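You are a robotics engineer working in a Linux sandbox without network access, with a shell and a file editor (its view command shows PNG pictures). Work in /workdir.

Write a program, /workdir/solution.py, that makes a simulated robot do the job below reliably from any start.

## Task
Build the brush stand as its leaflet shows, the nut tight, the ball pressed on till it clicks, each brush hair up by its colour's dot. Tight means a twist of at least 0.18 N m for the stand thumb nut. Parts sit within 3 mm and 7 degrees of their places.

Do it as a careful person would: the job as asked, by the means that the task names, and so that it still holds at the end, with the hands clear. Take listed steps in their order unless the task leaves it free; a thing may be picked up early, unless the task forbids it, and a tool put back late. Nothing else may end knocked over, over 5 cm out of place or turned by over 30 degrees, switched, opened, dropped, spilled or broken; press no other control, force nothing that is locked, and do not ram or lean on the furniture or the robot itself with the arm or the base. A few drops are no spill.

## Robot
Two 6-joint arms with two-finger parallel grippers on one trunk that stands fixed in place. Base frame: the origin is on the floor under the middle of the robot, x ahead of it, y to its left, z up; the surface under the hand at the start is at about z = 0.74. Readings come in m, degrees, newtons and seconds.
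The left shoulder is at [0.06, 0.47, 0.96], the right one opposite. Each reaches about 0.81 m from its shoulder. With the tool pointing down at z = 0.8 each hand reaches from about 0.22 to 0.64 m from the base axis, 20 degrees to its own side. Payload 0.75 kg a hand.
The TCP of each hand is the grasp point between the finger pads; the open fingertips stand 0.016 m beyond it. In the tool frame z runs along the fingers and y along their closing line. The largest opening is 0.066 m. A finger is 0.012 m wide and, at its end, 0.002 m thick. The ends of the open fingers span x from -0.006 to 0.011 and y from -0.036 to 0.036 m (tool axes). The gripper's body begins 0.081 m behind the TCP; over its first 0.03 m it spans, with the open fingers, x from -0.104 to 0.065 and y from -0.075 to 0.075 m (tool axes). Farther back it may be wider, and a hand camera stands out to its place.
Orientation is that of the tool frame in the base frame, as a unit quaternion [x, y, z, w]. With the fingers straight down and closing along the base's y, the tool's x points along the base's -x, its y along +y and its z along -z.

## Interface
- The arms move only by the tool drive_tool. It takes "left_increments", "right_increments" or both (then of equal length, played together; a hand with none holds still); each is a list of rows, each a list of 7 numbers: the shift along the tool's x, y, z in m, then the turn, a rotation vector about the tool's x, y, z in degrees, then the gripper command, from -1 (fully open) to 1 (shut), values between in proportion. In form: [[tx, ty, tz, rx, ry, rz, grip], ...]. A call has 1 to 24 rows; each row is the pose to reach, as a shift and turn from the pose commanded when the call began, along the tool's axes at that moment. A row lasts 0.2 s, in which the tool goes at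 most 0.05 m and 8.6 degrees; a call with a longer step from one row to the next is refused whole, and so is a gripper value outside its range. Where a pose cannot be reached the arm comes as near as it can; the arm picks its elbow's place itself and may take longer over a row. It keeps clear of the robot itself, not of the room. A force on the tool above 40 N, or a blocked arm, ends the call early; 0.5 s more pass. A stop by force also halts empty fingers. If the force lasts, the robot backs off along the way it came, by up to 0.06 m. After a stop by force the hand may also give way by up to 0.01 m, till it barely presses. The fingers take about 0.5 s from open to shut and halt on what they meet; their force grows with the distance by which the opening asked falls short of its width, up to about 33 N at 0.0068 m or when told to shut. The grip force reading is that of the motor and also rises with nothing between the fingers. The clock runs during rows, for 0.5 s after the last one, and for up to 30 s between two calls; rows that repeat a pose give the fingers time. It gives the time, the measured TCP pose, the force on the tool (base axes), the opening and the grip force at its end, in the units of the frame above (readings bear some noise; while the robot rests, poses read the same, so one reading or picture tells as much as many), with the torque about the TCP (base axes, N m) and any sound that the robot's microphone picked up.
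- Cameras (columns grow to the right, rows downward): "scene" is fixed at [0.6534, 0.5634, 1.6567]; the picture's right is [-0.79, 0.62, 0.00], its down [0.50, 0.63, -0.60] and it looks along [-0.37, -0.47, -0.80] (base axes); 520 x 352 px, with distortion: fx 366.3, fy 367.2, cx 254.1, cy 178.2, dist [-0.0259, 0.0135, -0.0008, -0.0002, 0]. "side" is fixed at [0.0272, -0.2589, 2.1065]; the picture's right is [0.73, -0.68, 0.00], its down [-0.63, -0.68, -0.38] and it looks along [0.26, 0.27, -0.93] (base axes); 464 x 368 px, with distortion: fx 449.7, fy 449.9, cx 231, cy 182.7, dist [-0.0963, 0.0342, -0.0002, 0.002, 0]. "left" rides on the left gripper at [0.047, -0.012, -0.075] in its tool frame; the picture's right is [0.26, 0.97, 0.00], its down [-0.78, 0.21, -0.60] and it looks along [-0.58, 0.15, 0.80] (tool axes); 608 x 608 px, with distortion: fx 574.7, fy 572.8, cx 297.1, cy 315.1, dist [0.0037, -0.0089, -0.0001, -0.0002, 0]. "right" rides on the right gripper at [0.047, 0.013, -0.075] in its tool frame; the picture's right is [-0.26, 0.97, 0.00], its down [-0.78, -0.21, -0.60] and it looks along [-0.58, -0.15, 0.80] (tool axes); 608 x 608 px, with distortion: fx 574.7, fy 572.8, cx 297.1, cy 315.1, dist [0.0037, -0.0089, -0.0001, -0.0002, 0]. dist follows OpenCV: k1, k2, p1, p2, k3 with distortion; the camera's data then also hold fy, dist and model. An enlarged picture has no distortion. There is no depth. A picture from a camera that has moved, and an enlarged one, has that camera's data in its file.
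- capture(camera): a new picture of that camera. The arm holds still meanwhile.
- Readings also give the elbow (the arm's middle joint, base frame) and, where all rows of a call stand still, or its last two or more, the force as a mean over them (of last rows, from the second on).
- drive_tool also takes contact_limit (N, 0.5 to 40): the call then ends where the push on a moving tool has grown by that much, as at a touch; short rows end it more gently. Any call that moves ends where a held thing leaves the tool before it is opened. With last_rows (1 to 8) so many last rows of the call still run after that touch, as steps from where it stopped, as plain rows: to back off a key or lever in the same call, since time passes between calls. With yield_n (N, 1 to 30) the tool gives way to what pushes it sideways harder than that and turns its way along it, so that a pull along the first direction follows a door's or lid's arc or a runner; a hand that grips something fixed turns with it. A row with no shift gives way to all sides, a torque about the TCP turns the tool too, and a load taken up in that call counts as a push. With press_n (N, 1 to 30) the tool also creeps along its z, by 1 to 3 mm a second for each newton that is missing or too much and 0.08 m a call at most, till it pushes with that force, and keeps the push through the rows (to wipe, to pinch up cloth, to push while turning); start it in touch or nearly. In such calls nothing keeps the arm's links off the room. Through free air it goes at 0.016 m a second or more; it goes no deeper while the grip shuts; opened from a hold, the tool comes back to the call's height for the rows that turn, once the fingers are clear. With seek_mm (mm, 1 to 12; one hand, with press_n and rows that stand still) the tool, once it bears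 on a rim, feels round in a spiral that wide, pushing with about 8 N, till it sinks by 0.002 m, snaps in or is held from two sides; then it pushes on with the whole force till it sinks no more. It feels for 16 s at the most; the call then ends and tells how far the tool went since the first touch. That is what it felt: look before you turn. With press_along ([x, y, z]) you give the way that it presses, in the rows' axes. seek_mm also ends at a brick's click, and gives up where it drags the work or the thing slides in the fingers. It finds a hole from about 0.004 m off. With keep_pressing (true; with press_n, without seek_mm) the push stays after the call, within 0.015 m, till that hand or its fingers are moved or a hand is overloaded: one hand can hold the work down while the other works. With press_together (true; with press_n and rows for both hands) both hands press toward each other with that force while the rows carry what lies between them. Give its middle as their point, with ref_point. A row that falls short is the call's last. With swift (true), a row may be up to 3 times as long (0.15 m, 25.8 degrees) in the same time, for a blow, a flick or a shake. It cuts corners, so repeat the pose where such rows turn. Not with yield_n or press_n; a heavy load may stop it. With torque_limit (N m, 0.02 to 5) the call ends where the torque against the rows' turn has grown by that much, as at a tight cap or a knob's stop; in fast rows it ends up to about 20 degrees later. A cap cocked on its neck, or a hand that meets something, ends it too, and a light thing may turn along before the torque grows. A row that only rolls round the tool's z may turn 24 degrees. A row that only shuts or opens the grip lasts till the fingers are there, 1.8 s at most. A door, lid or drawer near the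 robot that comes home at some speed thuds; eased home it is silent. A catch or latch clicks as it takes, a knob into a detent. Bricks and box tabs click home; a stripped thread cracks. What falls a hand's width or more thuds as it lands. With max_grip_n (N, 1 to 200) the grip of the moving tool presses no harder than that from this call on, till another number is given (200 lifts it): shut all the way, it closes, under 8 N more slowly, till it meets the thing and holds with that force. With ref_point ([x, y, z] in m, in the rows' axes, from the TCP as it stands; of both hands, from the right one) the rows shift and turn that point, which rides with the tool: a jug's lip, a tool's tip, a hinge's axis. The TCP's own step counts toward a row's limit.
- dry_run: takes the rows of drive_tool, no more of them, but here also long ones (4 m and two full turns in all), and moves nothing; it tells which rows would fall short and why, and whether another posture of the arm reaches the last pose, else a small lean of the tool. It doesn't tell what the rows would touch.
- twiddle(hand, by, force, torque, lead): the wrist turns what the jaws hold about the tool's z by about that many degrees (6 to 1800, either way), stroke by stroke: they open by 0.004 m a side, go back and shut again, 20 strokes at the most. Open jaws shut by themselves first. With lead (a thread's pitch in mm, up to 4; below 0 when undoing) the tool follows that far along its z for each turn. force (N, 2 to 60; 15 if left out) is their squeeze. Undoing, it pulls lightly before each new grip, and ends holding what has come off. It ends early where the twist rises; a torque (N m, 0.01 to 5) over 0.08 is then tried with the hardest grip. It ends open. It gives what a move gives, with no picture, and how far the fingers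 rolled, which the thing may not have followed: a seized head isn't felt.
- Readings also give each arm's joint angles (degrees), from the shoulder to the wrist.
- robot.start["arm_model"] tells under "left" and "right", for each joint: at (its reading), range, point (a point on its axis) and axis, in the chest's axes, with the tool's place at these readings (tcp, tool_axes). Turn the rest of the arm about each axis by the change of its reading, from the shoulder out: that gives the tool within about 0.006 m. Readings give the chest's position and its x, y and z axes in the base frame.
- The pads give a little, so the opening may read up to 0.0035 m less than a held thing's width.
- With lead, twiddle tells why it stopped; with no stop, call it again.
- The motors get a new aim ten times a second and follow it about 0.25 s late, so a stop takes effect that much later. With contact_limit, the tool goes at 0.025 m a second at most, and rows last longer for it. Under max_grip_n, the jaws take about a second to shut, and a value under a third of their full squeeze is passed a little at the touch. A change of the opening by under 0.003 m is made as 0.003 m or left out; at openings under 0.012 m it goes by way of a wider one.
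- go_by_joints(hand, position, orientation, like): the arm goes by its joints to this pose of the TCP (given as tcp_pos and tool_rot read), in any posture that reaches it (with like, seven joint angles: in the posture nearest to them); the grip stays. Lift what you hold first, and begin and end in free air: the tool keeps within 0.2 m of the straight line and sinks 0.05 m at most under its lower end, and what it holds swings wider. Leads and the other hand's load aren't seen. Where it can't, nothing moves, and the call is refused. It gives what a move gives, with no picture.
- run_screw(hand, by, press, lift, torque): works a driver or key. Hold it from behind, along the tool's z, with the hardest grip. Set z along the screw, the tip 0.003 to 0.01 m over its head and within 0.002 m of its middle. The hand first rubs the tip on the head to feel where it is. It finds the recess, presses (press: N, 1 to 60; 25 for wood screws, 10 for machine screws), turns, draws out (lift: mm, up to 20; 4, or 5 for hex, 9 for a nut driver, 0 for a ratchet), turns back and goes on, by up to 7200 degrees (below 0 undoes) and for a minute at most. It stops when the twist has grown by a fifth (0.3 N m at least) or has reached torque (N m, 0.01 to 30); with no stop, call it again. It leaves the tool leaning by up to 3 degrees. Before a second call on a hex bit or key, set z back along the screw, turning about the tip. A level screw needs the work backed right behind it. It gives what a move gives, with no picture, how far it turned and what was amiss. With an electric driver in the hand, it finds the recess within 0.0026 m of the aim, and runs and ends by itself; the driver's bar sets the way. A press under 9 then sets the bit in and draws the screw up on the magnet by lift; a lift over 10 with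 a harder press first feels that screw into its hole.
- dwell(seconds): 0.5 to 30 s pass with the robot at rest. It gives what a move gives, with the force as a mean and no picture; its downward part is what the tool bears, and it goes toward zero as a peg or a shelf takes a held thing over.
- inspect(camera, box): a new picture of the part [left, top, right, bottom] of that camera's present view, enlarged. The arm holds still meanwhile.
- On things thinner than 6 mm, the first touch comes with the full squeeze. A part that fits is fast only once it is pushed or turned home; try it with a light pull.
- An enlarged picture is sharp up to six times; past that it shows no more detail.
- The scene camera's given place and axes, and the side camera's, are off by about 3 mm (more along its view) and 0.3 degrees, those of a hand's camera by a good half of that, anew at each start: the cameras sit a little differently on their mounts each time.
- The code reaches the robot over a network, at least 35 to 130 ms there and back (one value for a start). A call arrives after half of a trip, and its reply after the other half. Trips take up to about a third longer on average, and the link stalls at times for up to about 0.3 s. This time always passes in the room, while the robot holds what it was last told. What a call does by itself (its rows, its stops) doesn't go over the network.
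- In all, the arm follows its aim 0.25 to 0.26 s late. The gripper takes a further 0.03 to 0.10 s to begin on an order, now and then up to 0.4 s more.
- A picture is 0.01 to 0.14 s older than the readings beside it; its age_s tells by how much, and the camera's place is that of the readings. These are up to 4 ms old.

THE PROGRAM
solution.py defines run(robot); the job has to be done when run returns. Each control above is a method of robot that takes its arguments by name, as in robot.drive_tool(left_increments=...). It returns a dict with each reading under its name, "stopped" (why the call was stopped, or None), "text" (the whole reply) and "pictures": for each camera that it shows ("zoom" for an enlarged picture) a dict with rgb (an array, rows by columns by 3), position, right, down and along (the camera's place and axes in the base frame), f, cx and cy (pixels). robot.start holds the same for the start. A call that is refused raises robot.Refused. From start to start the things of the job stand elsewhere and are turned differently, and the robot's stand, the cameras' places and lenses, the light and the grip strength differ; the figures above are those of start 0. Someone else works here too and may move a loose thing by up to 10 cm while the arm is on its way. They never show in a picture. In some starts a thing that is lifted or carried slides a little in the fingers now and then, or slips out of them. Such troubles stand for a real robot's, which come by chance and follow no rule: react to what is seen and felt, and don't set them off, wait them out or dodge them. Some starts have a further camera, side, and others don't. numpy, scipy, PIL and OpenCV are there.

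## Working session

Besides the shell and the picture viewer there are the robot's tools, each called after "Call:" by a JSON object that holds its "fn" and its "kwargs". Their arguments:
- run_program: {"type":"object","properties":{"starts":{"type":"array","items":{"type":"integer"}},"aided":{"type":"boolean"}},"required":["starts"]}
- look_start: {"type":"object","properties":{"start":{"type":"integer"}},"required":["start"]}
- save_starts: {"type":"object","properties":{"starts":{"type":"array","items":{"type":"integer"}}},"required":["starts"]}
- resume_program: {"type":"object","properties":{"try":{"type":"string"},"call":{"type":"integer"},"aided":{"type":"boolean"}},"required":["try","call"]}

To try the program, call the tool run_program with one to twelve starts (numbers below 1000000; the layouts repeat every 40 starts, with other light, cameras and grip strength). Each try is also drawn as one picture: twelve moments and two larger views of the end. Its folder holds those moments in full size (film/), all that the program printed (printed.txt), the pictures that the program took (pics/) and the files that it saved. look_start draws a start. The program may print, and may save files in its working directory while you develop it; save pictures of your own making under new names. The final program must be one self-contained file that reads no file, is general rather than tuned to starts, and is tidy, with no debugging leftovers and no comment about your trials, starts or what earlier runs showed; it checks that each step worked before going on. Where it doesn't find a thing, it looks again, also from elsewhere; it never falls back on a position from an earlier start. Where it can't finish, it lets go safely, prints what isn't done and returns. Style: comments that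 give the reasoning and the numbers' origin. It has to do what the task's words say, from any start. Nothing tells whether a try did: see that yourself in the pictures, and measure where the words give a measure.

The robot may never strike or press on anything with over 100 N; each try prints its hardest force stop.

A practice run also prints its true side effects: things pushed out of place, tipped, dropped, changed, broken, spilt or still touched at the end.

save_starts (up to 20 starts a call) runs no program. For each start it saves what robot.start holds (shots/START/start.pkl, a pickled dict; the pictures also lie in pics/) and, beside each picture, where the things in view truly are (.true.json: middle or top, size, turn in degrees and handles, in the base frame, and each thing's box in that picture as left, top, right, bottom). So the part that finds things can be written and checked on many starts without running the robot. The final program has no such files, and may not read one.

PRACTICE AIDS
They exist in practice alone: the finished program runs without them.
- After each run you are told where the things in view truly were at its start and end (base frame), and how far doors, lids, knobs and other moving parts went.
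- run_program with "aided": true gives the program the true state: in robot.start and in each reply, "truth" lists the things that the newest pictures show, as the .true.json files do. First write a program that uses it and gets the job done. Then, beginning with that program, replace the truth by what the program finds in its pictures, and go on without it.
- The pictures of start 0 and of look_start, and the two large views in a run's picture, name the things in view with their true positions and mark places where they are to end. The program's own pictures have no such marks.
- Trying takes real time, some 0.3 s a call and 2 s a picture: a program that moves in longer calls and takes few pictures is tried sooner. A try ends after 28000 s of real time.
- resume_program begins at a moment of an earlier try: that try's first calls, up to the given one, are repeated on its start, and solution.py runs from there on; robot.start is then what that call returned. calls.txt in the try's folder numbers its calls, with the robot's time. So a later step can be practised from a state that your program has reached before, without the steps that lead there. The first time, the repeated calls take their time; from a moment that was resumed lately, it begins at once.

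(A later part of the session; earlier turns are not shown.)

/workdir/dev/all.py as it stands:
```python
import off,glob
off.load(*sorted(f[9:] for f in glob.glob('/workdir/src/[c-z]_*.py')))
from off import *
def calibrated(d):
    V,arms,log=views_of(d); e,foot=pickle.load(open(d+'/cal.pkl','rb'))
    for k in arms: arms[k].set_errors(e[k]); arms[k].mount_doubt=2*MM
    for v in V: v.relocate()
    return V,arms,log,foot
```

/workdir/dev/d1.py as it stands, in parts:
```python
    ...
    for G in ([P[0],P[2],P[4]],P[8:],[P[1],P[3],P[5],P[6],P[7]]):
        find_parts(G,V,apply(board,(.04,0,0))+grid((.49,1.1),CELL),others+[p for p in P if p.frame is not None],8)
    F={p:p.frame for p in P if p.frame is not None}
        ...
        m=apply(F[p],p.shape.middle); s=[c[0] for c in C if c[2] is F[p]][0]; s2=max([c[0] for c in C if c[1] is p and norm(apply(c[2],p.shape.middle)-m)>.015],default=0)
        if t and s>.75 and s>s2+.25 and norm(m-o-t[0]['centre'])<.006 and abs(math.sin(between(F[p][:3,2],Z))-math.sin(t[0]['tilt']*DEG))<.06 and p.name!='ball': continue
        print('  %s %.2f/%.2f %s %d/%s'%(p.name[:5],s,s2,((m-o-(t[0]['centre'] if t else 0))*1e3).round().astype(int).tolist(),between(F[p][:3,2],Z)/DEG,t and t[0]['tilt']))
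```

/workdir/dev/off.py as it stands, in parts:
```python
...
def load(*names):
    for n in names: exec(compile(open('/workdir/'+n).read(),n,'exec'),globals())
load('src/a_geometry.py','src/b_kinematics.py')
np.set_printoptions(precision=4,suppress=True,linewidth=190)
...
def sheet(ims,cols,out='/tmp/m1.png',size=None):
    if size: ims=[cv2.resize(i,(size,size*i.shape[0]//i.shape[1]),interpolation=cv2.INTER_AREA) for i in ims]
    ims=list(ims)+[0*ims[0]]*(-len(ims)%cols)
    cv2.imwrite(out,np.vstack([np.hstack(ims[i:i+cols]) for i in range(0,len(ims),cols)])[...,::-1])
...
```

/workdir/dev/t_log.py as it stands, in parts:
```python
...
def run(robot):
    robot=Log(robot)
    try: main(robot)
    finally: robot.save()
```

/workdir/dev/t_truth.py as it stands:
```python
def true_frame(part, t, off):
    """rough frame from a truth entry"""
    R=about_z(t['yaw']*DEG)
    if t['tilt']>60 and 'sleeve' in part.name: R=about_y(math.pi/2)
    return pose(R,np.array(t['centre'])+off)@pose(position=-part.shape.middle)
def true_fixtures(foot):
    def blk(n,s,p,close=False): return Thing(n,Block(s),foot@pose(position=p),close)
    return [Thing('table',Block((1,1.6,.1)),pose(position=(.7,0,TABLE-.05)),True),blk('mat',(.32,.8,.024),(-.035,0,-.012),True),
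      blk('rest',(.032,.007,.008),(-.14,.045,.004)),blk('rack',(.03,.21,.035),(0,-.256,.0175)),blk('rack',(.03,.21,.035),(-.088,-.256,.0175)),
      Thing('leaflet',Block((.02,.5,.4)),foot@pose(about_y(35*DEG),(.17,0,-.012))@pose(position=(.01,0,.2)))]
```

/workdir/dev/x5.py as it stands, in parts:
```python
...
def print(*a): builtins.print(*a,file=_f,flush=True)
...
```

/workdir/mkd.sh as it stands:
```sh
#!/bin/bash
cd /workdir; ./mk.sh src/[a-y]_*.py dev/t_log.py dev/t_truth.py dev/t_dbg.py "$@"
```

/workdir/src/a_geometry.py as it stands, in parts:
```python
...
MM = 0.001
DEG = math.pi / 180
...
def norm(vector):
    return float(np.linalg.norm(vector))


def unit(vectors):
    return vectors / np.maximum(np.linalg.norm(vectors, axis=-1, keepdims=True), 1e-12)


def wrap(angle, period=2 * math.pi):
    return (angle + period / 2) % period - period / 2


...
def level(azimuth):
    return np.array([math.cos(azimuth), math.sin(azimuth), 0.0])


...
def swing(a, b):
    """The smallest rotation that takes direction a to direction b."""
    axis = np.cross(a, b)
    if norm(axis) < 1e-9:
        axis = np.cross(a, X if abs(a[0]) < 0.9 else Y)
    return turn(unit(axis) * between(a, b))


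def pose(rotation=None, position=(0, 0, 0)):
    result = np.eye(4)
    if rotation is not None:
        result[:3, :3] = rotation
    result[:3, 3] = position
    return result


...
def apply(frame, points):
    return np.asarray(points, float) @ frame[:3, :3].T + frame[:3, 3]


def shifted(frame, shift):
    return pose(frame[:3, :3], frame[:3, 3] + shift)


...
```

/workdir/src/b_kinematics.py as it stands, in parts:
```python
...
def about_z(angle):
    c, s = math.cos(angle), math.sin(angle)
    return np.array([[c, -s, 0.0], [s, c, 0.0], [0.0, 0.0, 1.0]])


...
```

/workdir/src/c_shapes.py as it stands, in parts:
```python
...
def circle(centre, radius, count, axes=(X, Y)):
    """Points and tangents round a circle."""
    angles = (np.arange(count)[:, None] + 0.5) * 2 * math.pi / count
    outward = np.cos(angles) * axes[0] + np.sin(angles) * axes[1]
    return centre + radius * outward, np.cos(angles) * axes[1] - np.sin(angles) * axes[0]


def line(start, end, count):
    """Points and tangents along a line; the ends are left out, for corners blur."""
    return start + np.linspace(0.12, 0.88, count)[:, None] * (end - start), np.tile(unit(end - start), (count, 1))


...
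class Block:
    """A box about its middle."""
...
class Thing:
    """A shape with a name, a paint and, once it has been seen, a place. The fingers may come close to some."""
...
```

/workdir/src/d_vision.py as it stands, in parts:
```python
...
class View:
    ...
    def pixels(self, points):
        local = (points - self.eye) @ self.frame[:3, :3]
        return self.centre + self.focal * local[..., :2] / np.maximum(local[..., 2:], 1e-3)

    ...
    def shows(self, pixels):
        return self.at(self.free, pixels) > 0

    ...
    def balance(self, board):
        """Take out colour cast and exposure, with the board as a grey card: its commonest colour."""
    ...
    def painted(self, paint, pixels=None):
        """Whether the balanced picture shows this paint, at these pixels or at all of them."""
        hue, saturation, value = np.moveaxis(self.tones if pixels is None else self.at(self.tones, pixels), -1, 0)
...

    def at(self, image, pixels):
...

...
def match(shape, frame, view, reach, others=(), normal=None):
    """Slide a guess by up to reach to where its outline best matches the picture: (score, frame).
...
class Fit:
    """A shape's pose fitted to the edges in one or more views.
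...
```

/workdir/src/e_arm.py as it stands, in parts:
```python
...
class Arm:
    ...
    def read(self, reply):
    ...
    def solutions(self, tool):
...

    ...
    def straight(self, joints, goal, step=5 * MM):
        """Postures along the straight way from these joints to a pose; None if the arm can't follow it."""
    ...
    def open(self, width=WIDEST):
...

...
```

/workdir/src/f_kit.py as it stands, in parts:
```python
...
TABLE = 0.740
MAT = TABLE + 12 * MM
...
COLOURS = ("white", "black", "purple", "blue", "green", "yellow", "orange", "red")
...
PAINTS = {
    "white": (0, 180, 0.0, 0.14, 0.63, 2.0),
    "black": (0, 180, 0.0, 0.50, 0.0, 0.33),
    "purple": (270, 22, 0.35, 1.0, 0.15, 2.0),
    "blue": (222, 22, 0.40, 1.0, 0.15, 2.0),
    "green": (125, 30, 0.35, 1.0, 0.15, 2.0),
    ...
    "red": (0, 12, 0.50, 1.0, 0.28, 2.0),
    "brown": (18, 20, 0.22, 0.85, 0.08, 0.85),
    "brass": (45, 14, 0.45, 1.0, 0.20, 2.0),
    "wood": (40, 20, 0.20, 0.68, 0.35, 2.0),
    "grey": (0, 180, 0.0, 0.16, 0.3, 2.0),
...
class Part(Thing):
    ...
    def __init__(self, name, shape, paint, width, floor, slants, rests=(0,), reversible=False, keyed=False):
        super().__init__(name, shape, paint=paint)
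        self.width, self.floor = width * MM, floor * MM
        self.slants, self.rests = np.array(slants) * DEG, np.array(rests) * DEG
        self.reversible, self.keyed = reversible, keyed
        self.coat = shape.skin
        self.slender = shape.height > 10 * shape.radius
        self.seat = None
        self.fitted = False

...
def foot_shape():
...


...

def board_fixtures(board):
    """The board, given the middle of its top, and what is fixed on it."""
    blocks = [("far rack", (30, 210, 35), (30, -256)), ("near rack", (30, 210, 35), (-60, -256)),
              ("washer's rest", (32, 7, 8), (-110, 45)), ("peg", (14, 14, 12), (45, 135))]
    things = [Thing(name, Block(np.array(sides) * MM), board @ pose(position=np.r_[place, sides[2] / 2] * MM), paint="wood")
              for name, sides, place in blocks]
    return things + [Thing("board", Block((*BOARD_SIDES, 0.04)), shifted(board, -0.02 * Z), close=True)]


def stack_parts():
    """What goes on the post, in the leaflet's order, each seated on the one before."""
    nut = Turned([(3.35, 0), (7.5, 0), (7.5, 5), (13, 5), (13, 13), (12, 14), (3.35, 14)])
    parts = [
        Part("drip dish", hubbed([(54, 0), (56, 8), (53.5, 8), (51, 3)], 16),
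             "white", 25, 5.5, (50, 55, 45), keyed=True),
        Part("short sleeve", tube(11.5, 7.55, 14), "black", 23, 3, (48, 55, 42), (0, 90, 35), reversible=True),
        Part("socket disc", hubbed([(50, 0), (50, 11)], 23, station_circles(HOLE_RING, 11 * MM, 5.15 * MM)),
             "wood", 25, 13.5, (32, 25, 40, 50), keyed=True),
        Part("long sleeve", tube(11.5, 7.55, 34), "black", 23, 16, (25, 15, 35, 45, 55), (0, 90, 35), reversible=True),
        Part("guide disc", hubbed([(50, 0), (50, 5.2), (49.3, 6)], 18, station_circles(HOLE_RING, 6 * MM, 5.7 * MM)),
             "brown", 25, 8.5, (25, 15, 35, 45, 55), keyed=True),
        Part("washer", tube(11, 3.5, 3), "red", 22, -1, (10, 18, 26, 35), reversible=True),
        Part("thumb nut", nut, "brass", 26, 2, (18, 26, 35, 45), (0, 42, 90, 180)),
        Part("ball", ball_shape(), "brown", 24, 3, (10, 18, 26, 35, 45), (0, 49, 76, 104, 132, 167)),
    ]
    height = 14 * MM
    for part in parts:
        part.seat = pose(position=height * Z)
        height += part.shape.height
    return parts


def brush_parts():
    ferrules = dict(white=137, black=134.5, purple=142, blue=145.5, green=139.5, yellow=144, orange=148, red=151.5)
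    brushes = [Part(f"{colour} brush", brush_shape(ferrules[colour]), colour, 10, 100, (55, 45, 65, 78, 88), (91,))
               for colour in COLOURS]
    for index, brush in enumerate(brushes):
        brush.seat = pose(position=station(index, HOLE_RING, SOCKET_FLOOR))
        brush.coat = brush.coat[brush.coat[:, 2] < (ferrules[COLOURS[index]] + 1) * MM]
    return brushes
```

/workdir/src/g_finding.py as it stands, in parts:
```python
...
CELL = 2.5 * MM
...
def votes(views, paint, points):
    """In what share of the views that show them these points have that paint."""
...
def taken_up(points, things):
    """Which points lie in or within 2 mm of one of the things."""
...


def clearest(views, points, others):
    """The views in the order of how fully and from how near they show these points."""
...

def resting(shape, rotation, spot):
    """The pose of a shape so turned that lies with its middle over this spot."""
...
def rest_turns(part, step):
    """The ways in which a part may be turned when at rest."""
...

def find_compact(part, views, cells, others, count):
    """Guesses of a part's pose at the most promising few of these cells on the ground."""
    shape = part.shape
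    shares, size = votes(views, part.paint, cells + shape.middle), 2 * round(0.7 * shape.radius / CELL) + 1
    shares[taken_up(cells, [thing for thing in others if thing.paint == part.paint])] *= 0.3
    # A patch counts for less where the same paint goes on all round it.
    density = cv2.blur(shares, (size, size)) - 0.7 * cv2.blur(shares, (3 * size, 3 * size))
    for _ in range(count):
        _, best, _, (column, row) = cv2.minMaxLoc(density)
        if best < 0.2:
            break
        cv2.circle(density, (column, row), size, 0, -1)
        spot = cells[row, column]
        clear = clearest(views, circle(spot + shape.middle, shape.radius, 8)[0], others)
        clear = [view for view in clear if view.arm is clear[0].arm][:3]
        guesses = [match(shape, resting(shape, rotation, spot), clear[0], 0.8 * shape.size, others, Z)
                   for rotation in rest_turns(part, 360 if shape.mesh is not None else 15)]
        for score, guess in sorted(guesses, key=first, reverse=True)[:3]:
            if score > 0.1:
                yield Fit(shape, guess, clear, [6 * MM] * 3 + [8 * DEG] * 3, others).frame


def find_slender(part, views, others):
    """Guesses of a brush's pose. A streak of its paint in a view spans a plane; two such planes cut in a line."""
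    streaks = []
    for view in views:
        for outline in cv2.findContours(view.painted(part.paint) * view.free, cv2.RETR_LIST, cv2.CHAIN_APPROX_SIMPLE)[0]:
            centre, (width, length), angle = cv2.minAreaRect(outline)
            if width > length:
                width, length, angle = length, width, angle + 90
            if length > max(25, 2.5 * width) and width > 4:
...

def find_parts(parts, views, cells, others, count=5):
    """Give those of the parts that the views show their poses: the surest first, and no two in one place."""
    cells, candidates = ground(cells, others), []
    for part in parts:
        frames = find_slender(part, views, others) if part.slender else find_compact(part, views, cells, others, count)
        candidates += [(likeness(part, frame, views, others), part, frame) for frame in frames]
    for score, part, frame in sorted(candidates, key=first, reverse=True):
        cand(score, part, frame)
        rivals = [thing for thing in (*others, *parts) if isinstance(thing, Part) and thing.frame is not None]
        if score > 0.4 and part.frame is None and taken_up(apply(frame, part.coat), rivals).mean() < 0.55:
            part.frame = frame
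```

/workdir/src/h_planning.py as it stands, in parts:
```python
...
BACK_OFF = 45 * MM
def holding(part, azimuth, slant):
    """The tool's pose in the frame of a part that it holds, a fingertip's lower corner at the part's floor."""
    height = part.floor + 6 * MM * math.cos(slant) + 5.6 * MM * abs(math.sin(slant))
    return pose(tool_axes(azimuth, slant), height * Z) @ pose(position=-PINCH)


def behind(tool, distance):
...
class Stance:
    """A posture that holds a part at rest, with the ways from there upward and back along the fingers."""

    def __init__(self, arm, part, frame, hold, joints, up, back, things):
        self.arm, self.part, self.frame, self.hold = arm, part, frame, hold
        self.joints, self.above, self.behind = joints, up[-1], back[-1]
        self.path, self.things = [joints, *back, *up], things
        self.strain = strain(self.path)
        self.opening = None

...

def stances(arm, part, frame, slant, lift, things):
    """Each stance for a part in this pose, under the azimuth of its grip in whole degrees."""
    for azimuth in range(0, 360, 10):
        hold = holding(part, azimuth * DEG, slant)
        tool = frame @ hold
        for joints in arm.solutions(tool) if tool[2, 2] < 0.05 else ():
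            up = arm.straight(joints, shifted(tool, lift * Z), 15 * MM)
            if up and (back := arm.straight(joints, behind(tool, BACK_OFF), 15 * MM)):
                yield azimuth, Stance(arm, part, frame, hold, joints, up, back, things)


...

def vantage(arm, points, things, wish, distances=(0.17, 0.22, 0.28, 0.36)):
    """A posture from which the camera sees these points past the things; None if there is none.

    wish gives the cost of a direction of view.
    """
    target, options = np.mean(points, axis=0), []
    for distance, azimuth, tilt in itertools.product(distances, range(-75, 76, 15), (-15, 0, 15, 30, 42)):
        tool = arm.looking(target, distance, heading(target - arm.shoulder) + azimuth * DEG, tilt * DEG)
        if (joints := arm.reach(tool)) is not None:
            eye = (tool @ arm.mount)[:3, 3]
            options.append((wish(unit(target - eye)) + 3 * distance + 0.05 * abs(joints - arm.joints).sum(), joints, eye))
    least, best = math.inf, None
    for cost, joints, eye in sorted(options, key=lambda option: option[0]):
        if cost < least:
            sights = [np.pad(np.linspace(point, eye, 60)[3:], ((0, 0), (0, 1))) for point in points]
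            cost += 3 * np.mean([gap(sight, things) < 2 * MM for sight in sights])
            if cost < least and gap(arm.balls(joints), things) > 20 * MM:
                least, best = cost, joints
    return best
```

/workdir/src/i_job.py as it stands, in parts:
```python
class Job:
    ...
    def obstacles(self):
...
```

```bash
cd /workdir && cat > dev/d2.py <<'E'
from all import *
for d in sys.argv[1:]:
    V,arms,log,foot=calibrated(d); V=[v for v in V if not v.shot['zoom']][:34]
    T={t['name']:t for l in log[:80] for t in l[2].get('truth') or ()}; o=foot[:3,3]-T['brush stand foot']['centre']; o[2]=0
    g=foot@pose(position=(-.03,0,0))
    for v in V: v.balance(g)
    print(d)
    def col(n,P,paint):
        H=np.vstack([v.at(v.tones,v.pixels(P))[v.shows(v.pixels(P))] for v in V]); f=np.concatenate([v.painted(paint,v.pixels(P))[v.shows(v.pixels(P))] for v in V]).mean()
        H[:,0]=wrap(H[:,0]-PAINTS[paint][0],360)+PAINTS[paint][0]; q=np.percentile(H,[15,50,85],axis=0)
        print('  %-7s %.2f h%s s%s v%s'%(n,f,q[:,0].round().astype(int),q[:,1].round(2),q[:,2].round(2)))
    for c in ('white','black','blue','orange'): col(c,T[c+'-handled brush']['centre']+o+np.linspace(-.02,.03,8)[:,None]*Z,c)
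    col('washer',circle(T['fibre washer']['centre']+o+.001*Z,.007,8)[0],'red'); col('guide',circle(T['guide disc']['centre']+o,.025,8)[0],'brown')
    b={'47':(426,-139,763),'t7':(426,-138,763),'71':(352,23,763)}.get(d[-2:])
    if b: col('ball',circle(np.array(b)*MM+o,.007,8)[0],'brown')
ims=[]
for v in V:
    P=T['white-handled brush']['centre']+o
    if v.shows(v.pixels(P)):
        im=cv2.cvtColor(v.tones,cv2.COLOR_HSV2RGB); im=np.clip(im*255,0,255).astype(np.uint8); im[v.painted('white')]=im[v.painted('white')]*(1,.5,1); cv2.circle(im,v.pixels(P).astype(int).tolist(),20,(0,255,0)); ims.append(im)
sheet(ims[-8:],4,size=380)
E
cd dev; python d2.py ../runs/014_start7 ../runs/029_start{47,71}
```

```text
../runs/014_start7
  white   1.00 h[31 47 60] s[0.02 0.04 0.06] v[0.77 0.87 1.  ]
  black   0.67 h[ 25  28 114] s[0.16 0.31 0.48] v[0.14 0.23 0.41]
  blue    0.57 h[226 228 396] s[0.17 0.61 0.66] v[0.53 0.74 0.76]
  orange  0.50 h[26 32 94] s[0.19 0.74 0.9 ] v[0.42 0.76 1.  ]
  washer  1.00 h[2 3 3] s[0.66 0.68 0.7 ] v[0.67 0.71 0.77]
  guide   1.00 h[22 23 23] s[0.37 0.43 0.48] v[0.4  0.46 0.51]
  ball    1.00 h[21 22 24] s[0.38 0.48 0.51] v[0.32 0.37 0.43]
../runs/029_start47
  white   0.78 h[10 33 40] s[0.05 0.07 0.28] v[0.7  0.8  0.88]
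  black   0.70 h[ 25  39 120] s[0.08 0.21 0.47] v[0.12 0.16 0.4 ]
  blue    0.58 h[225 229 389] s[0.27 0.62 0.73] v[0.38 0.48 0.66]
  orange  0.66 h[23 24 31] s[0.25 0.83 0.9 ] v[0.41 0.63 0.81]
  washer  1.00 h[2 2 3] s[0.65 0.69 0.72] v[0.7  0.73 0.76]
  guide   1.00 h[21 22 23] s[0.38 0.44 0.48] v[0.38 0.45 0.5 ]
  ball    1.00 h[20 22 23] s[0.31 0.42 0.49] v[0.3  0.38 0.44]
../runs/029_start71
  white   0.85 h[21 35 40] s[0.05 0.07 0.15] v[0.66 0.8  0.88]
  black   0.84 h[24 33 62] s[0.1  0.18 0.26] v[0.11 0.13 0.34]
  blue    0.85 h[225 227 241] s[0.47 0.69 0.77] v[0.46 0.55 0.61]
  orange  0.85 h[23 25 26] s[0.79 0.88 0.95] v[0.65 0.71 0.8 ]
  washer  1.00 h[2 2 3] s[0.68 0.69 0.7 ] v[0.68 0.73 0.79]
  guide   0.98 h[21 22 23] s[0.36 0.41 0.46] v[0.41 0.46 0.51]
  ball    1.00 h[20 22 24] s[0.33 0.45 0.51] v[0.31 0.37 0.45]
```

View /tmp/m1.png

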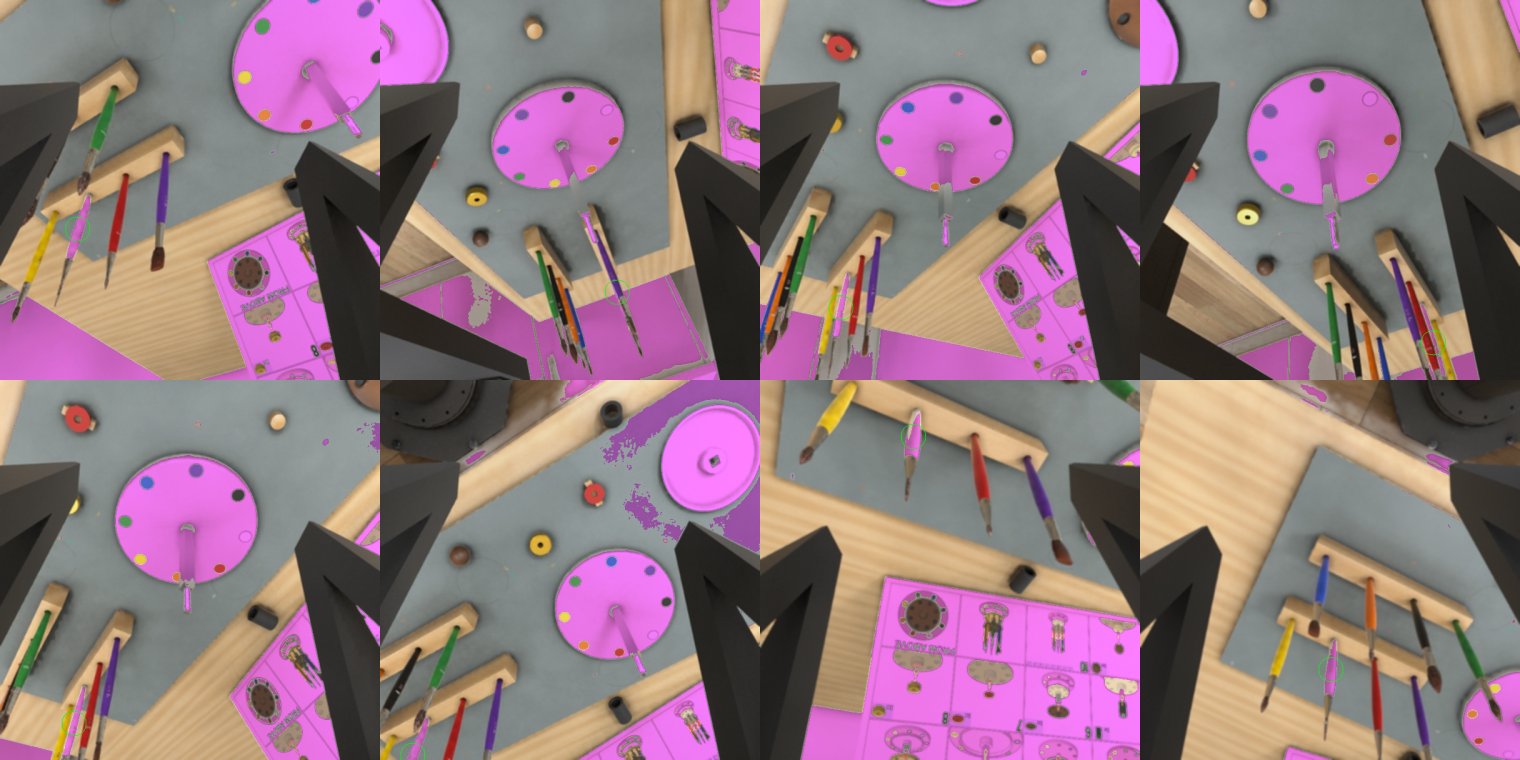

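```bash
cd /workdir && python - <<'E'
s=open('src/f_kit.py').read()
s=s.replace('(18, 20, 0.22, 0.85, 0.08, 0.85)','(22, 11, 0.22, 0.64, 0.12, 0.62)').replace('"wood": (40, 20, 0.20, 0.68, 0.35, 2.0)','"wood": (48, 26, 0.16, 0.60, 0.45, 2.0)').replace('0.14, 0.63, 2.0','0.14, 0.64, 2.0')
s=s.replace('''def stack_parts():''','''def rack_holes(board):
    return apply(board, [(x * MM, (-256 + 55 * k) * MM, 0) for x in (30, -60) for k in (-1.5, -0.5, 0.5, 1.5)])


def stack_parts():''')
open('src/f_kit.py','w').write(s)
s=open('src/g_finding.py').read()
a=s.index('    shares, size = votes('); b=s.index('    for _ in range(count):')
s=s[:a]+'''    shares = votes(views, part.paint, cells + (0.9 * shape.height * Z if part.keyed else shape.middle))
    shares[taken_up(cells, [thing for thing in others if thing.paint == part.paint])] *= 0.3
    # A patch counts for less where its paint goes on all round it or, for a disc, across the hole in its hub.
    size = 2 * round(0.7 * shape.radius / CELL) + 1
    density = cv2.blur(shares, (size, size)) - 0.7 * cv2.blur(shares, (3, 3) if part.keyed else (3 * size, 3 * size))
'''+s[b:]
a=s.index('def find_slender'); b=s.index('def find_parts')
s=s[:a]+'''def streak_ends(paint, views):
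    """Pairs of points between which a rod of this paint may run.

    A streak in a view spans a plane, and two such planes cut in a line.
    """
    streaks = []
    for view in views:
        for outline in cv2.findContours(view.painted(paint) * view.free, cv2.RETR_LIST, cv2.CHAIN_APPROX_SIMPLE)[0]:
            centre, (width, length), angle = cv2.minAreaRect(outline)
            if width > length:
                width, length, angle = length, width, angle + 90
            if length > max(25, 2.5 * width) and width > 4:
                ends = view.rays(centre + np.outer((-0.5, 0.5), length * level((angle + 90) * DEG)[:2]))
                streaks.append([view.eye, unit(np.cross(*ends)), *ends])
    streaks = np.reshape(streaks, (-1, 4, 3))
    eyes, normals, rays = streaks[:, 0], streaks[:, 1], streaks[:, 2:]
    a, b = np.nonzero(abs(normals @ normals.T) < 0.97)
    ranges = ((eyes[b] - eyes[a]) * normals[b]).sum(1)[:, None] / ((rays[a] * normals[b, None]).sum(2) + 1e-9)
    ends = (eyes[a, None] + ranges[..., None] * rays[a])[((0.05 < ranges) & (ranges < 0.8)).all(1)]
    return np.vstack([ends, ends[:, ::-1]])


def find_slender(part, views, holes, others):
    """Guesses of a brush's pose: standing in one of the holes, or with its ferrule at the end of a streak."""
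    length = part.coat[:, 2].max()
    ends = np.vstack([holes[:, None] + (0 * Z, length * Z), streak_ends(part.paint, views)])
    axes = unit(ends[:, 1] - ends[:, 0])
    tips = ends[:, 1] - length * axes
    points = tips[:, None] + np.linspace(0.25, 0.97, 10)[:, None] * length * axes[:, None]
    scores = np.zeros(len(tips))
    for view in views:
        aside = 9 * MM * unit(np.cross(axes[:, None], points - view.eye))
        on, left, right = (view.painted(part.paint, view.pixels(points + sense * aside)) for sense in (0, -1, 1))
        scores += (view.shows(view.pixels(points)) * np.where(on, ~(left | right), -0.2)).sum(1)
    scores[(points[..., 2].min(1) < TABLE - 5 * MM) | (taken_up(points, others).mean(1) > 0.5)] = 0
    for _ in range(4):
        if scores[best := scores.argmax()] > 0:
            scores[np.linalg.norm(points - points[best], axis=2).max(1) < 8 * MM] = 0
            tip, axis = tips[best], axes[best]
            misses = np.linalg.norm(np.cross(holes - tip, axis), axis=1)
            if abs(axis[2]) > 0.99 and misses.min() < 10 * MM:
                axis = axis * np.sign(axis[2])
                tip = tip + axis * ((holes[misses.argmin()] - tip) @ axis)
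            yield Fit(part.shape, pose(swing(Z, axis), tip), clearest(views, points[best], others)[:8],
                      [2 * MM] * 3 + [2 * DEG] * 3, others, reach=4).frame


'''+s[b:]
s=s.replace('def find_parts(parts, views, cells, others, count=5):','def find_parts(parts, views, cells, holes, others, count=6):').replace('find_slender(part, views, others) if','find_slender(part, views, holes, others) if')
open('src/g_finding.py','w').write(s)
s=open('dev/d1.py').read()
s=s.replace("CELL),others+[p for p in P if p.frame is not None],8)","CELL),rack_holes(board),others+[p for p in P if p.frame is not None])").replace("s>.75 and","s>.65 and")
open('dev/d1.py','w').write(s)
E
cd dev; (python d1.py ../runs/029_start{42,47,50} ../runs/014_start{7,11} > /tmp/o1 2>&1 & python d1.py ../runs/029_start{54,66,71} ../runs/014_start{13,31} >/tmp/o2 2>&1; wait; cat /tmp/o1 /tmp/o2)
```

```text
../runs/029_start42 board [ 0.   0.  -8.7] leaf [0.198 0.058] 3 2.3s 23.3s
  socke 0.97/0.37 [-7, 1, 0] 0/0
  guide 1.34/0.00 [-5, 3, 0] 0/0
  ball 1.03/0.63 [639, 137, 752] 6/[]
../runs/029_start47 board [-2.5  0.   0. ] leaf [ 0.183 -0.058] 4 2.0s 21.9s
  ball 1.12/0.43 [426, -139, 761] 14/[]
  blue  0.63/0.00 [3, -1, 1] 1/178
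../runs/029_start50 board [ 2.5  0.  -0. ] leaf [0.192 0.022] -6 2.0s 21.1s
  ball 0.96/0.52 [314, 115, 749] 49/[]
  white 0.74/0.59 [-3, 0, 1] 0/180
../runs/014_start7 board [-2.5  0.   0. ] leaf [ 0.182 -0.055] 4 2.0s 16.9s
  drip  0.61/0.00 [0, -1, 0] 0/0
  socke 0.69/0.79 [0, 0, -5] 1/0
  ball 1.19/0.21 [425, -138, 764] 3/[]
  MISSING white brush [0.09, 0.09, 0.08, 0.06]
  MISSING black brush [0.38, 0.32, 0.14, 0.09]
  blue  0.55/0.00 [-1, -2, -1] 3/178
  orang 0.61/0.00 [-1, -1, -3] 3/178
../runs/014_start11 board [-2.5  0.   0. ] leaf [ 0.179 -0.037] -3 2.0s 16.5s
  ball 1.12/0.00 [299, -200, 764] 49/[]
  MISSING white brush [0.09, 0.09, 0.07, 0.07]
  orang 0.55/0.00 [-6, -2, 0] 4/178
../runs/029_start54 board [2.5 0.  0. ] leaf [ 0.217 -0.049] -15 2.2s 21.5s
  MISSING socket disc [0.24, 0.17, 0.16, 0.11, 0.09, 0.09, 0.09, 0.08, 0.07, 0.0, 0.0, 0.0]
  ball 0.86/0.22 [344, -39, 738] 8/[]
  blue  0.64/0.00 [-1, 0, 1] 1/178
../runs/029_start66 board [2.5 0.  0. ] leaf [ 0.189 -0.047] 4 2.0s 21.5s
  ball 1.06/0.35 [463, -205, 761] 11/[]
../runs/029_start71 board [2.5 0.  0. ] leaf [ 0.206 -0.037] 8 2.1s 21.7s
  washe 1.43/0.37 [0, 3, -6] 3/0
  ball 1.02/0.50 [352, 24, 759] 13/[]
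../runs/014_start13 board [2.5 0.  0. ] leaf [ 0.203 -0.028] 2 2.1s 16.5s
  ball 1.13/0.28 [327, 36, 763] 3/[]
  MISSING white brush [0.06, 0.04, 0.04, 0.04]
  MISSING black brush [0.3, 0.14, 0.13, 0.1]
  blue  0.54/0.00 [0, 0, 0] 1/178
../runs/014_start31 board [ 2.5  0.  -8.7] leaf [ 0.206 -0.039] 9 2.0s 13.4s
  short 1.26/1.11 [-2, -1, -1] 34/35
  ball 1.15/0.43 [352, 21, 762] 5/[]
  MISSING black brush [0.35, 0.14, 0.08, 0.06]
```

```bash
cd /workdir && python - <<'E'
s=open('src/g_finding.py').read()
a=s.index('def find_compact'); b=s.index('def streak_ends')
s=s[:a]+'''def find_compact(part, views, cells, others):
    """Guesses of a part's pose on these cells of the ground: where its paint shows, its outline is tried."""
    def tries(spot, view, step):
        return sorted((match(shape, resting(shape, rotation, spot), view, 0.8 * shape.size, others, Z)
                       for rotation in rest_turns(part, step if shape.mesh is None else 360)), key=first, reverse=True)

    shape, spots = part.shape, []
    shares = votes(views, part.paint, cells + shape.middle)
    shares[taken_up(cells, [thing for thing in others if thing.paint == part.paint])] *= 0.3
    # A patch counts for less where its paint goes on all round it.
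    size = 2 * round(0.7 * shape.radius / CELL) + 1
    density = cv2.blur(shares, (size, size)) - 0.7 * cv2.blur(shares, (3 * size, 3 * size))
    while (best := density.max()) > 0.22 and len(spots) < (120 if part.keyed else 12):
        row, column = divmod(int(density.argmax()), density.shape[1])
        cv2.circle(density, (column, row), round(shape.size / CELL), 0, -1)
        spot = cells[row, column]
        clear = clearest(views, circle(spot + shape.middle, 1.5 * shape.radius, 8)[0], others)
        spots.append((tries(spot, clear[0], 45)[0][0] * (1 + best), spot, clear))
    for _, spot, clear in sorted(spots, key=first, reverse=True)[:4]:
        for _, guess in tries(spot, clear[0], 15)[:2]:
            yield Fit(shape, guess, [view for view in clear if view.arm is clear[0].arm][:3],
                      [6 * MM] * 3 + [8 * DEG] * 3, others).frame


'''+s[b:]
s=s.replace('''    for _ in range(4):
        if scores[best := scores.argmax()] > 0:''','''    for among in (len(holes), None, None, None):
        if scores[best := scores[:among].argmax()] > 0:''').replace(', others, count=6):',', others):').replace('cells, others, count)','cells, others)')
open('src/g_finding.py','w').write(s)
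E
cd dev; (python d1.py ../runs/029_start{42,47,50} ../runs/014_start{7,11} > /tmp/o1 2>&1 & python d1.py ../runs/029_start{54,66,71} ../runs/014_start{13,31} >/tmp/o2 2>&1; wait; cat /tmp/o1 /tmp/o2 | grep -v "ball 1")
```

```text
../runs/029_start42 board [ 0.   0.  -8.7] leaf [0.198 0.058] 3 2.2s 21.9s
  socke 0.97/0.00 [-7, 1, 0] 0/0
  guide 1.34/0.00 [-5, 3, 0] 0/0
../runs/029_start47 board [-2.5  0.   0. ] leaf [ 0.183 -0.058] 4 2.1s 21.1s
  blue  0.63/0.00 [3, -1, 1] 1/178
../runs/029_start50 board [ 2.5  0.  -0. ] leaf [0.192 0.022] -6 2.0s 19.9s
  ball 0.96/0.52 [314, 115, 749] 49/[]
  white 0.75/0.59 [-3, 0, 1] 0/180
../runs/014_start7 board [-2.5  0.   0. ] leaf [ 0.182 -0.055] 4 2.2s 16.5s
  drip  0.62/0.00 [0, -1, 0] 1/0
  black 0.54/0.38 [-2, -1, 0] 3/178
  blue  0.55/0.00 [-1, -2, -1] 3/178
  orang 0.61/0.00 [-1, -1, -3] 3/178
../runs/014_start11 board [-2.5  0.   0. ] leaf [ 0.179 -0.037] -3 1.9s 16.7s
  black 0.59/0.18 [-5, 0, -3] 2/178
  orang 0.55/0.00 [-6, -2, 0] 4/178
../runs/029_start54 board [2.5 0.  0. ] leaf [ 0.217 -0.049] -15 2.1s 22.2s
  short 1.22/1.06 [0, 0, 0] 0/0
  blue  0.64/0.00 [-1, 0, 0] 1/178
../runs/029_start66 board [2.5 0.  0. ] leaf [ 0.189 -0.047] 4 2.1s 21.5s
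../runs/029_start71 board [2.5 0.  0. ] leaf [ 0.206 -0.037] 8 2.0s 20.7s
../runs/014_start13 board [2.5 0.  0. ] leaf [ 0.203 -0.028] 2 2.2s 17.0s
  blue  0.54/0.00 [0, 0, 0] 1/178
../runs/014_start31 board [ 2.5  0.  -8.7] leaf [ 0.206 -0.039] 9 1.9s 15.0s
  short 1.26/1.11 [-2, -1, -1] 34/35
```

```bash
cd /workdir && python - <<'E'
s=open('src/h_planning.py').read()
s=s.replace("6 * MM * math.cos(slant) + 5.6","6 * MM * abs(math.cos(slant)) + 5.6")
s=s.replace('''    def __init__(self, arm, part, frame, hold, joints, up, back, things):
        self.arm, self.part, self.frame, self.hold = arm, part, frame, hold
''','''    def __init__(self, arm, part, frame, azimuth, slant, joints, up, back, things):
        self.arm, self.part, self.frame, self.azimuth, self.slant = arm, part, frame, azimuth, slant
        self.hold = holding(part, azimuth * DEG, slant * DEG)
''')
a=s.index('def stances('); b=s.index('def vantage(')
s=s[:a]+'''def stances(arms, part, frames, slants, lift):
    """All stances within reach for a part in one of these poses. Azimuths and slants are whole degrees."""
    found, things = [], [thing for thing in arms[0].obstacles() if thing is not part]
    for frame, slant, azimuth in itertools.product(frames, slants, range(0, 360, 10)):
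        tool = frame @ holding(part, azimuth * DEG, slant * DEG)
        for arm in arms if tool[2, 2] < 0.05 else ():
            for joints in arm.solutions(tool):
                up = arm.straight(joints, shifted(tool, lift * Z), 15 * MM)
                if up and (back := arm.straight(joints, behind(tool, BACK_OFF), 15 * MM)):
                    found.append(Stance(arm, part, frame, azimuth, slant, joints, up, back, things))
    return found


def best_move(starts, ends):
    """The best two stances, one of each, that have the same grip; None if there are none."""
    pairs, alike = [], collections.defaultdict(list)
    for end in ends:
        alike[end.arm, end.slant].append(end)
    for start in starts:
        for end in alike[start.arm, start.slant]:
            if not start.part.keyed or (start.azimuth - end.azimuth) % 90 == 0:
                pairs.append((0.03 * abs(end.slant - end.part.slants[0]) + 0.5 * start.strain + end.strain, start, end))
    least, best = math.inf, None
    for cost, start, end in sorted(pairs, key=first):
        if cost < least and cost + end.crowding < least and cost + end.crowding + start.crowding < least:
            least, best = cost + end.crowding + start.crowding, (start, end)
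    return best


'''+s[b:]
open('src/h_planning.py','w').write(s)
s=open('src/a_geometry.py').read(); open('src/a_geometry.py','w').write('import collections\n'+s)
s=open('src/f_kit.py').read()
s=s.replace("np.array(slants) * DEG, np.array(rests) * DEG","slants, np.array(rests) * DEG").replace("10, 100, (55, 45, 65, 78, 88), (91,))","10, 108, (45, 35, 55, 65, 78, 88))")
s=s.replace('''def board_fixtures(board):''','''def furniture():
    """The table, and the robot's own deck with the 25 mm by which the robot keeps clear of it."""
    return [Thing("table", Block((1.0, 1.6, 0.1)), pose(position=(0.7, 0, TABLE - 0.05)), close=True),
            Thing("deck", Block((0.4, 1.3, 0.1)), pose(position=(-0.01, 0, 0.808)))]


def board_fixtures(board):''')
open('src/f_kit.py','w').write(s)
E
cat > dev/p1.py <<'E'
from all import *
import off; off.load('dev/t_truth.py'); from off import *
def world(n):
    st=pickle.load(open(f'/workdir/shots/{n}/start.pkl','rb')); T={}
    for f in glob.glob(f'/workdir/shots/{n}/pics/*.true.json'):
        j=json.load(open(f)); j=j if isinstance(j,list) else j.get('things',j)
        for t in j: T[t['name']]=t
    t=T['brush stand foot']; foot=Thing('foot',foot_shape(),pose(about_z((t['yaw']+90)*DEG),(*t['centre'][:2],MAT)),True)
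    P=stack_parts()+brush_parts()
    for p in P:
        t=[t for k,t in T.items() if p.name.replace(' brush','-handled') in k]
        if t: p.frame=true_frame(p,t[0],0)
    board=foot.frame@pose(position=(-.03,0,0))
    for c,h in zip('yellow white red purple blue orange black green'.split(),rack_holes(board)): P[8+COLOURS.index(c)].frame=pose(position=h)
    fx=furniture()+board_fixtures(board)+true_fixtures(foot.frame)[-1:]
    class R: start=st
    arms=[Arm(R,s,lambda:[foot,*fx,*[p for p in P if p.frame is not None]]) for s in('left','right')]
    arms[0].other,arms[1].other=arms[::-1]
    return arms,foot,P
if __name__=='__main__':
  for n in sys.argv[1:]:
    arms,foot,P=world(n); out=[]; t0=time.time()
    for p in P[:8]: p.frame=foot.frame@p.seat
    todo=sorted(P[8:],key=lambda b:-norm((foot.frame@b.seat)[:3,3]-arms[1].shoulder))
    while todo:
        for b in todo:
            r=best_move(stances(arms,b,[b.frame],b.slants,.05),stances(arms,b,[foot.frame@b.seat],b.slants,.075))
            if r: break
        else: out.append('STUCK '+' '.join(b.name[:3] for b in todo)); break
        todo.remove(b); b.frame=foot.frame@b.seat; out.append('%s:%s%d/%.0f/%.0f'%(b.name[:3],r[0].arm.side[0],r[0].slant,max(s.strain for s in r),max(s.crowding for s in r)))
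    print(n,'%.2f'%norm((foot.frame[:3,3]-arms[1].shoulder)[:2]),'%.0fs'%(time.time()-t0),*out,flush=True)
E
cd dev; (python p1.py $(seq 0 19) >/tmp/o1 2>&1 & python p1.py $(seq 20 39) > /tmp/o2 2>&1; wait; cat /tmp/o1 /tmp/o2 | sort -k2 -n)
```

```text
35 0.58 5s whi:r35/1/0 bla:r45/0/0 red:r35/0/0 pur:r45/0/0 ora:r45/0/0 blu:r45/0/0 yel:r45/0/0 gre:r45/0/1
1 0.59 6s bla:r45/0/0 whi:r35/1/1 pur:r45/0/0 red:r35/0/0 blu:r45/0/0 ora:r45/0/0 gre:r45/0/0 yel:r45/0/1
17 0.59 6s bla:r45/0/0 whi:r45/1/0 pur:r45/0/0 red:r35/0/0 blu:r45/0/0 ora:r45/0/0 gre:r45/0/0 yel:r45/0/1
4 0.59 6s bla:r45/0/0 whi:r45/1/0 pur:r45/0/0 red:r35/0/0 blu:r45/0/0 ora:r45/0/0 gre:r45/0/0 yel:r45/0/1
11 0.62 6s bla:r45/0/0 whi:r45/1/1 pur:r45/1/0 red:r35/0/0 blu:r45/0/0 ora:r45/0/0 gre:r45/0/0 yel:r45/0/1
19 0.63 6s bla:r45/0/0 whi:r45/1/1 pur:r45/2/0 red:r45/1/0 blu:r45/0/0 ora:r45/0/0 gre:r45/0/0 yel:r45/0/1
22 0.63 6s bla:r45/0/0 whi:r45/1/1 pur:r45/1/0 red:r45/1/0 blu:r45/0/0 ora:r45/0/0 gre:r45/0/0 yel:r45/0/1
3 0.63 6s bla:r45/0/0 whi:r45/1/1 pur:r45/2/0 red:r45/1/0 blu:r45/0/0 ora:r45/0/0 gre:r45/0/0 yel:r45/0/1
33 0.63 6s bla:r45/0/0 whi:r45/1/1 pur:r45/2/0 red:r45/1/0 blu:r45/0/0 ora:r45/0/0 gre:r45/0/0 yel:r45/0/1
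26 0.64 6s bla:r45/0/0 whi:r45/2/2 pur:r45/2/0 red:r35/1/0 blu:r45/0/0 ora:r45/0/0 gre:r45/0/0 yel:r45/0/1
37 0.64 7s bla:r45/0/0 whi:r45/1/1 pur:l55/1/0 red:r45/2/0 blu:r45/0/0 ora:r45/0/0 gre:r45/0/0 yel:r45/0/1
0 0.65 7s bla:r55/0/0 whi:r45/2/1 pur:l55/1/0 red:r35/1/0 blu:r45/0/0 ora:r45/0/0 gre:r45/0/0 yel:r45/0/1
36 0.65 7s bla:r45/0/0 whi:r45/2/1 pur:l55/1/0 red:r35/1/0 blu:r45/0/0 ora:r45/0/0 gre:r45/0/0 yel:r45/0/1
7 0.65 7s bla:r45/1/0 whi:r65/1/2 pur:r55/1/0 red:r35/1/0 blu:r45/0/0 ora:r45/0/0 gre:r45/0/0 yel:r45/0/1
10 0.66 7s bla:r45/1/0 whi:r65/1/2 pur:r55/2/0 red:r35/1/0 blu:r45/0/0 ora:r45/0/0 gre:r45/0/0 yel:r45/0/1
9 0.66 6s bla:r55/0/0 whi:r45/1/1 pur:l45/1/0 red:r45/2/0 blu:r45/0/0 ora:r45/0/0 gre:r45/0/0 yel:r45/0/1
12 0.67 6s bla:r55/1/0 whi:r45/1/1 pur:l45/1/0 red:r35/1/0 blu:r45/0/0 ora:r45/0/0 gre:r45/0/0 yel:r45/0/1
24 0.67 7s bla:r55/1/0 whi:r45/1/1 pur:l45/1/0 red:r35/1/0 blu:r45/0/0 ora:r45/0/0 gre:r45/0/0 yel:r45/0/1
27 0.67 7s bla:l45/1/0 whi:r45/1/1 pur:l45/0/0 red:r45/1/0 blu:r45/0/0 ora:r45/0/0 gre:r45/0/0 yel:r45/0/1
39 0.67 7s bla:r55/1/0 whi:r45/1/1 pur:l45/1/0 red:r35/1/0 blu:r45/0/0 ora:r45/0/0 gre:r45/0/0 yel:r45/0/1
13 0.68 9s bla:r55/1/0 whi:r65/1/2 pur:l55/2/0 blu:r45/0/0 ora:r45/0/0 gre:r45/0/0 yel:r45/0/1 STUCK red
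20 0.69 8s bla:l78/1/0 whi:r65/1/2 pur:l55/1/0 blu:r45/0/0 ora:r45/0/0 gre:r45/0/0 yel:r45/0/1 STUCK red
16 0.70 7s bla:l45/1/0 whi:r65/2/2 pur:l45/0/0 red:l55/2/1 blu:r55/0/0 ora:r45/0/0 gre:r45/0/0 yel:r45/0/1
30 0.70 7s bla:l45/1/0 whi:r65/1/2 pur:l45/0/0 red:l55/1/1 blu:r55/0/0 ora:r45/0/0 gre:r45/0/0 yel:r45/0/1
5 0.70 9s bla:l78/1/0 pur:l55/1/0 blu:r55/0/0 ora:r45/0/0 gre:r45/0/0 yel:r45/0/1 STUCK whi red
18 0.71 7s bla:l45/1/0 whi:r65/1/2 pur:l45/0/0 red:l55/1/1 blu:r55/0/0 ora:r45/0/0 gre:r45/0/0 yel:r45/0/1
2 0.71 7s bla:l45/1/0 whi:r65/1/2 pur:l45/0/0 red:l55/2/1 blu:r55/0/0 ora:r45/0/0 gre:r45/0/0 yel:r45/0/1
21 0.71 7s bla:l45/0/0 whi:r55/2/1 pur:l45/0/0 red:l35/0/1 blu:r65/0/0 ora:l45/1/0 gre:r45/0/0 yel:r45/0/1
23 0.71 10s bla:r55/2/0 pur:l78/3/1 ora:r45/1/0 blu:r55/0/0 yel:r45/0/0 gre:r45/0/1 STUCK whi red
29 0.71 11s bla:l45/1/0 pur:l45/0/0 red:l55/2/1 blu:r55/1/0 ora:r45/1/0 gre:r45/0/0 whi:l88/0/2 yel:r45/0/1
38 0.71 6s bla:l45/1/0 whi:r65/1/2 pur:l45/0/0 red:l55/2/1 blu:r55/0/0 ora:r45/0/0 gre:r45/0/0 yel:r45/0/1
15 0.72 8s bla:l45/2/0 whi:r65/2/2 pur:l45/1/0 blu:r55/1/0 ora:r65/0/0 gre:r45/1/0 yel:r55/0/1 STUCK red
14 0.73 8s bla:l78/1/1 pur:l78/2/1 blu:r65/0/0 ora:r65/0/0 gre:r55/0/0 yel:r55/0/1 STUCK whi red
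25 0.73 6s bla:l78/1/1 whi:r65/2/2 pur:l65/3/0 blu:r65/1/0 ora:r65/1/0 gre:r55/1/0 yel:r55/1/1 STUCK red
32 0.74 8s bla:l45/2/0 whi:r65/3/2 pur:l45/1/0 blu:r88/0/0 ora:r65/1/0 gre:r55/0/0 yel:r55/0/1 STUCK red
6 0.74 9s bla:l55/0/0 pur:l45/1/0 blu:r88/0/0 ora:r65/1/0 gre:r55/1/0 yel:r55/0/1 STUCK whi red
8 0.74 9s bla:l45/0/0 pur:l45/0/0 red:l35/1/0 whi:l45/2/2 blu:r78/0/0 ora:l45/1/0 gre:l45/0/0 yel:r65/0/1
31 0.76 9s bla:l45/0/0 pur:l45/0/0 red:l55/2/1 blu:r88/0/0 ora:l55/1/0 gre:l45/0/1 whi:l78/1/2 yel:r88/0/1
28 0.77 9s bla:l45/0/0 pur:l45/0/0 red:l55/2/1 blu:r88/1/0 ora:l55/1/0 gre:l45/0/1 whi:l78/2/2 yel:r88/0/1
34 0.78 9s bla:l45/0/0 pur:l45/0/0 red:l55/2/1 blu:l65/2/0 ora:l55/1/0 gre:l45/0/1 whi:l78/2/2 yel:r88/0/1
```

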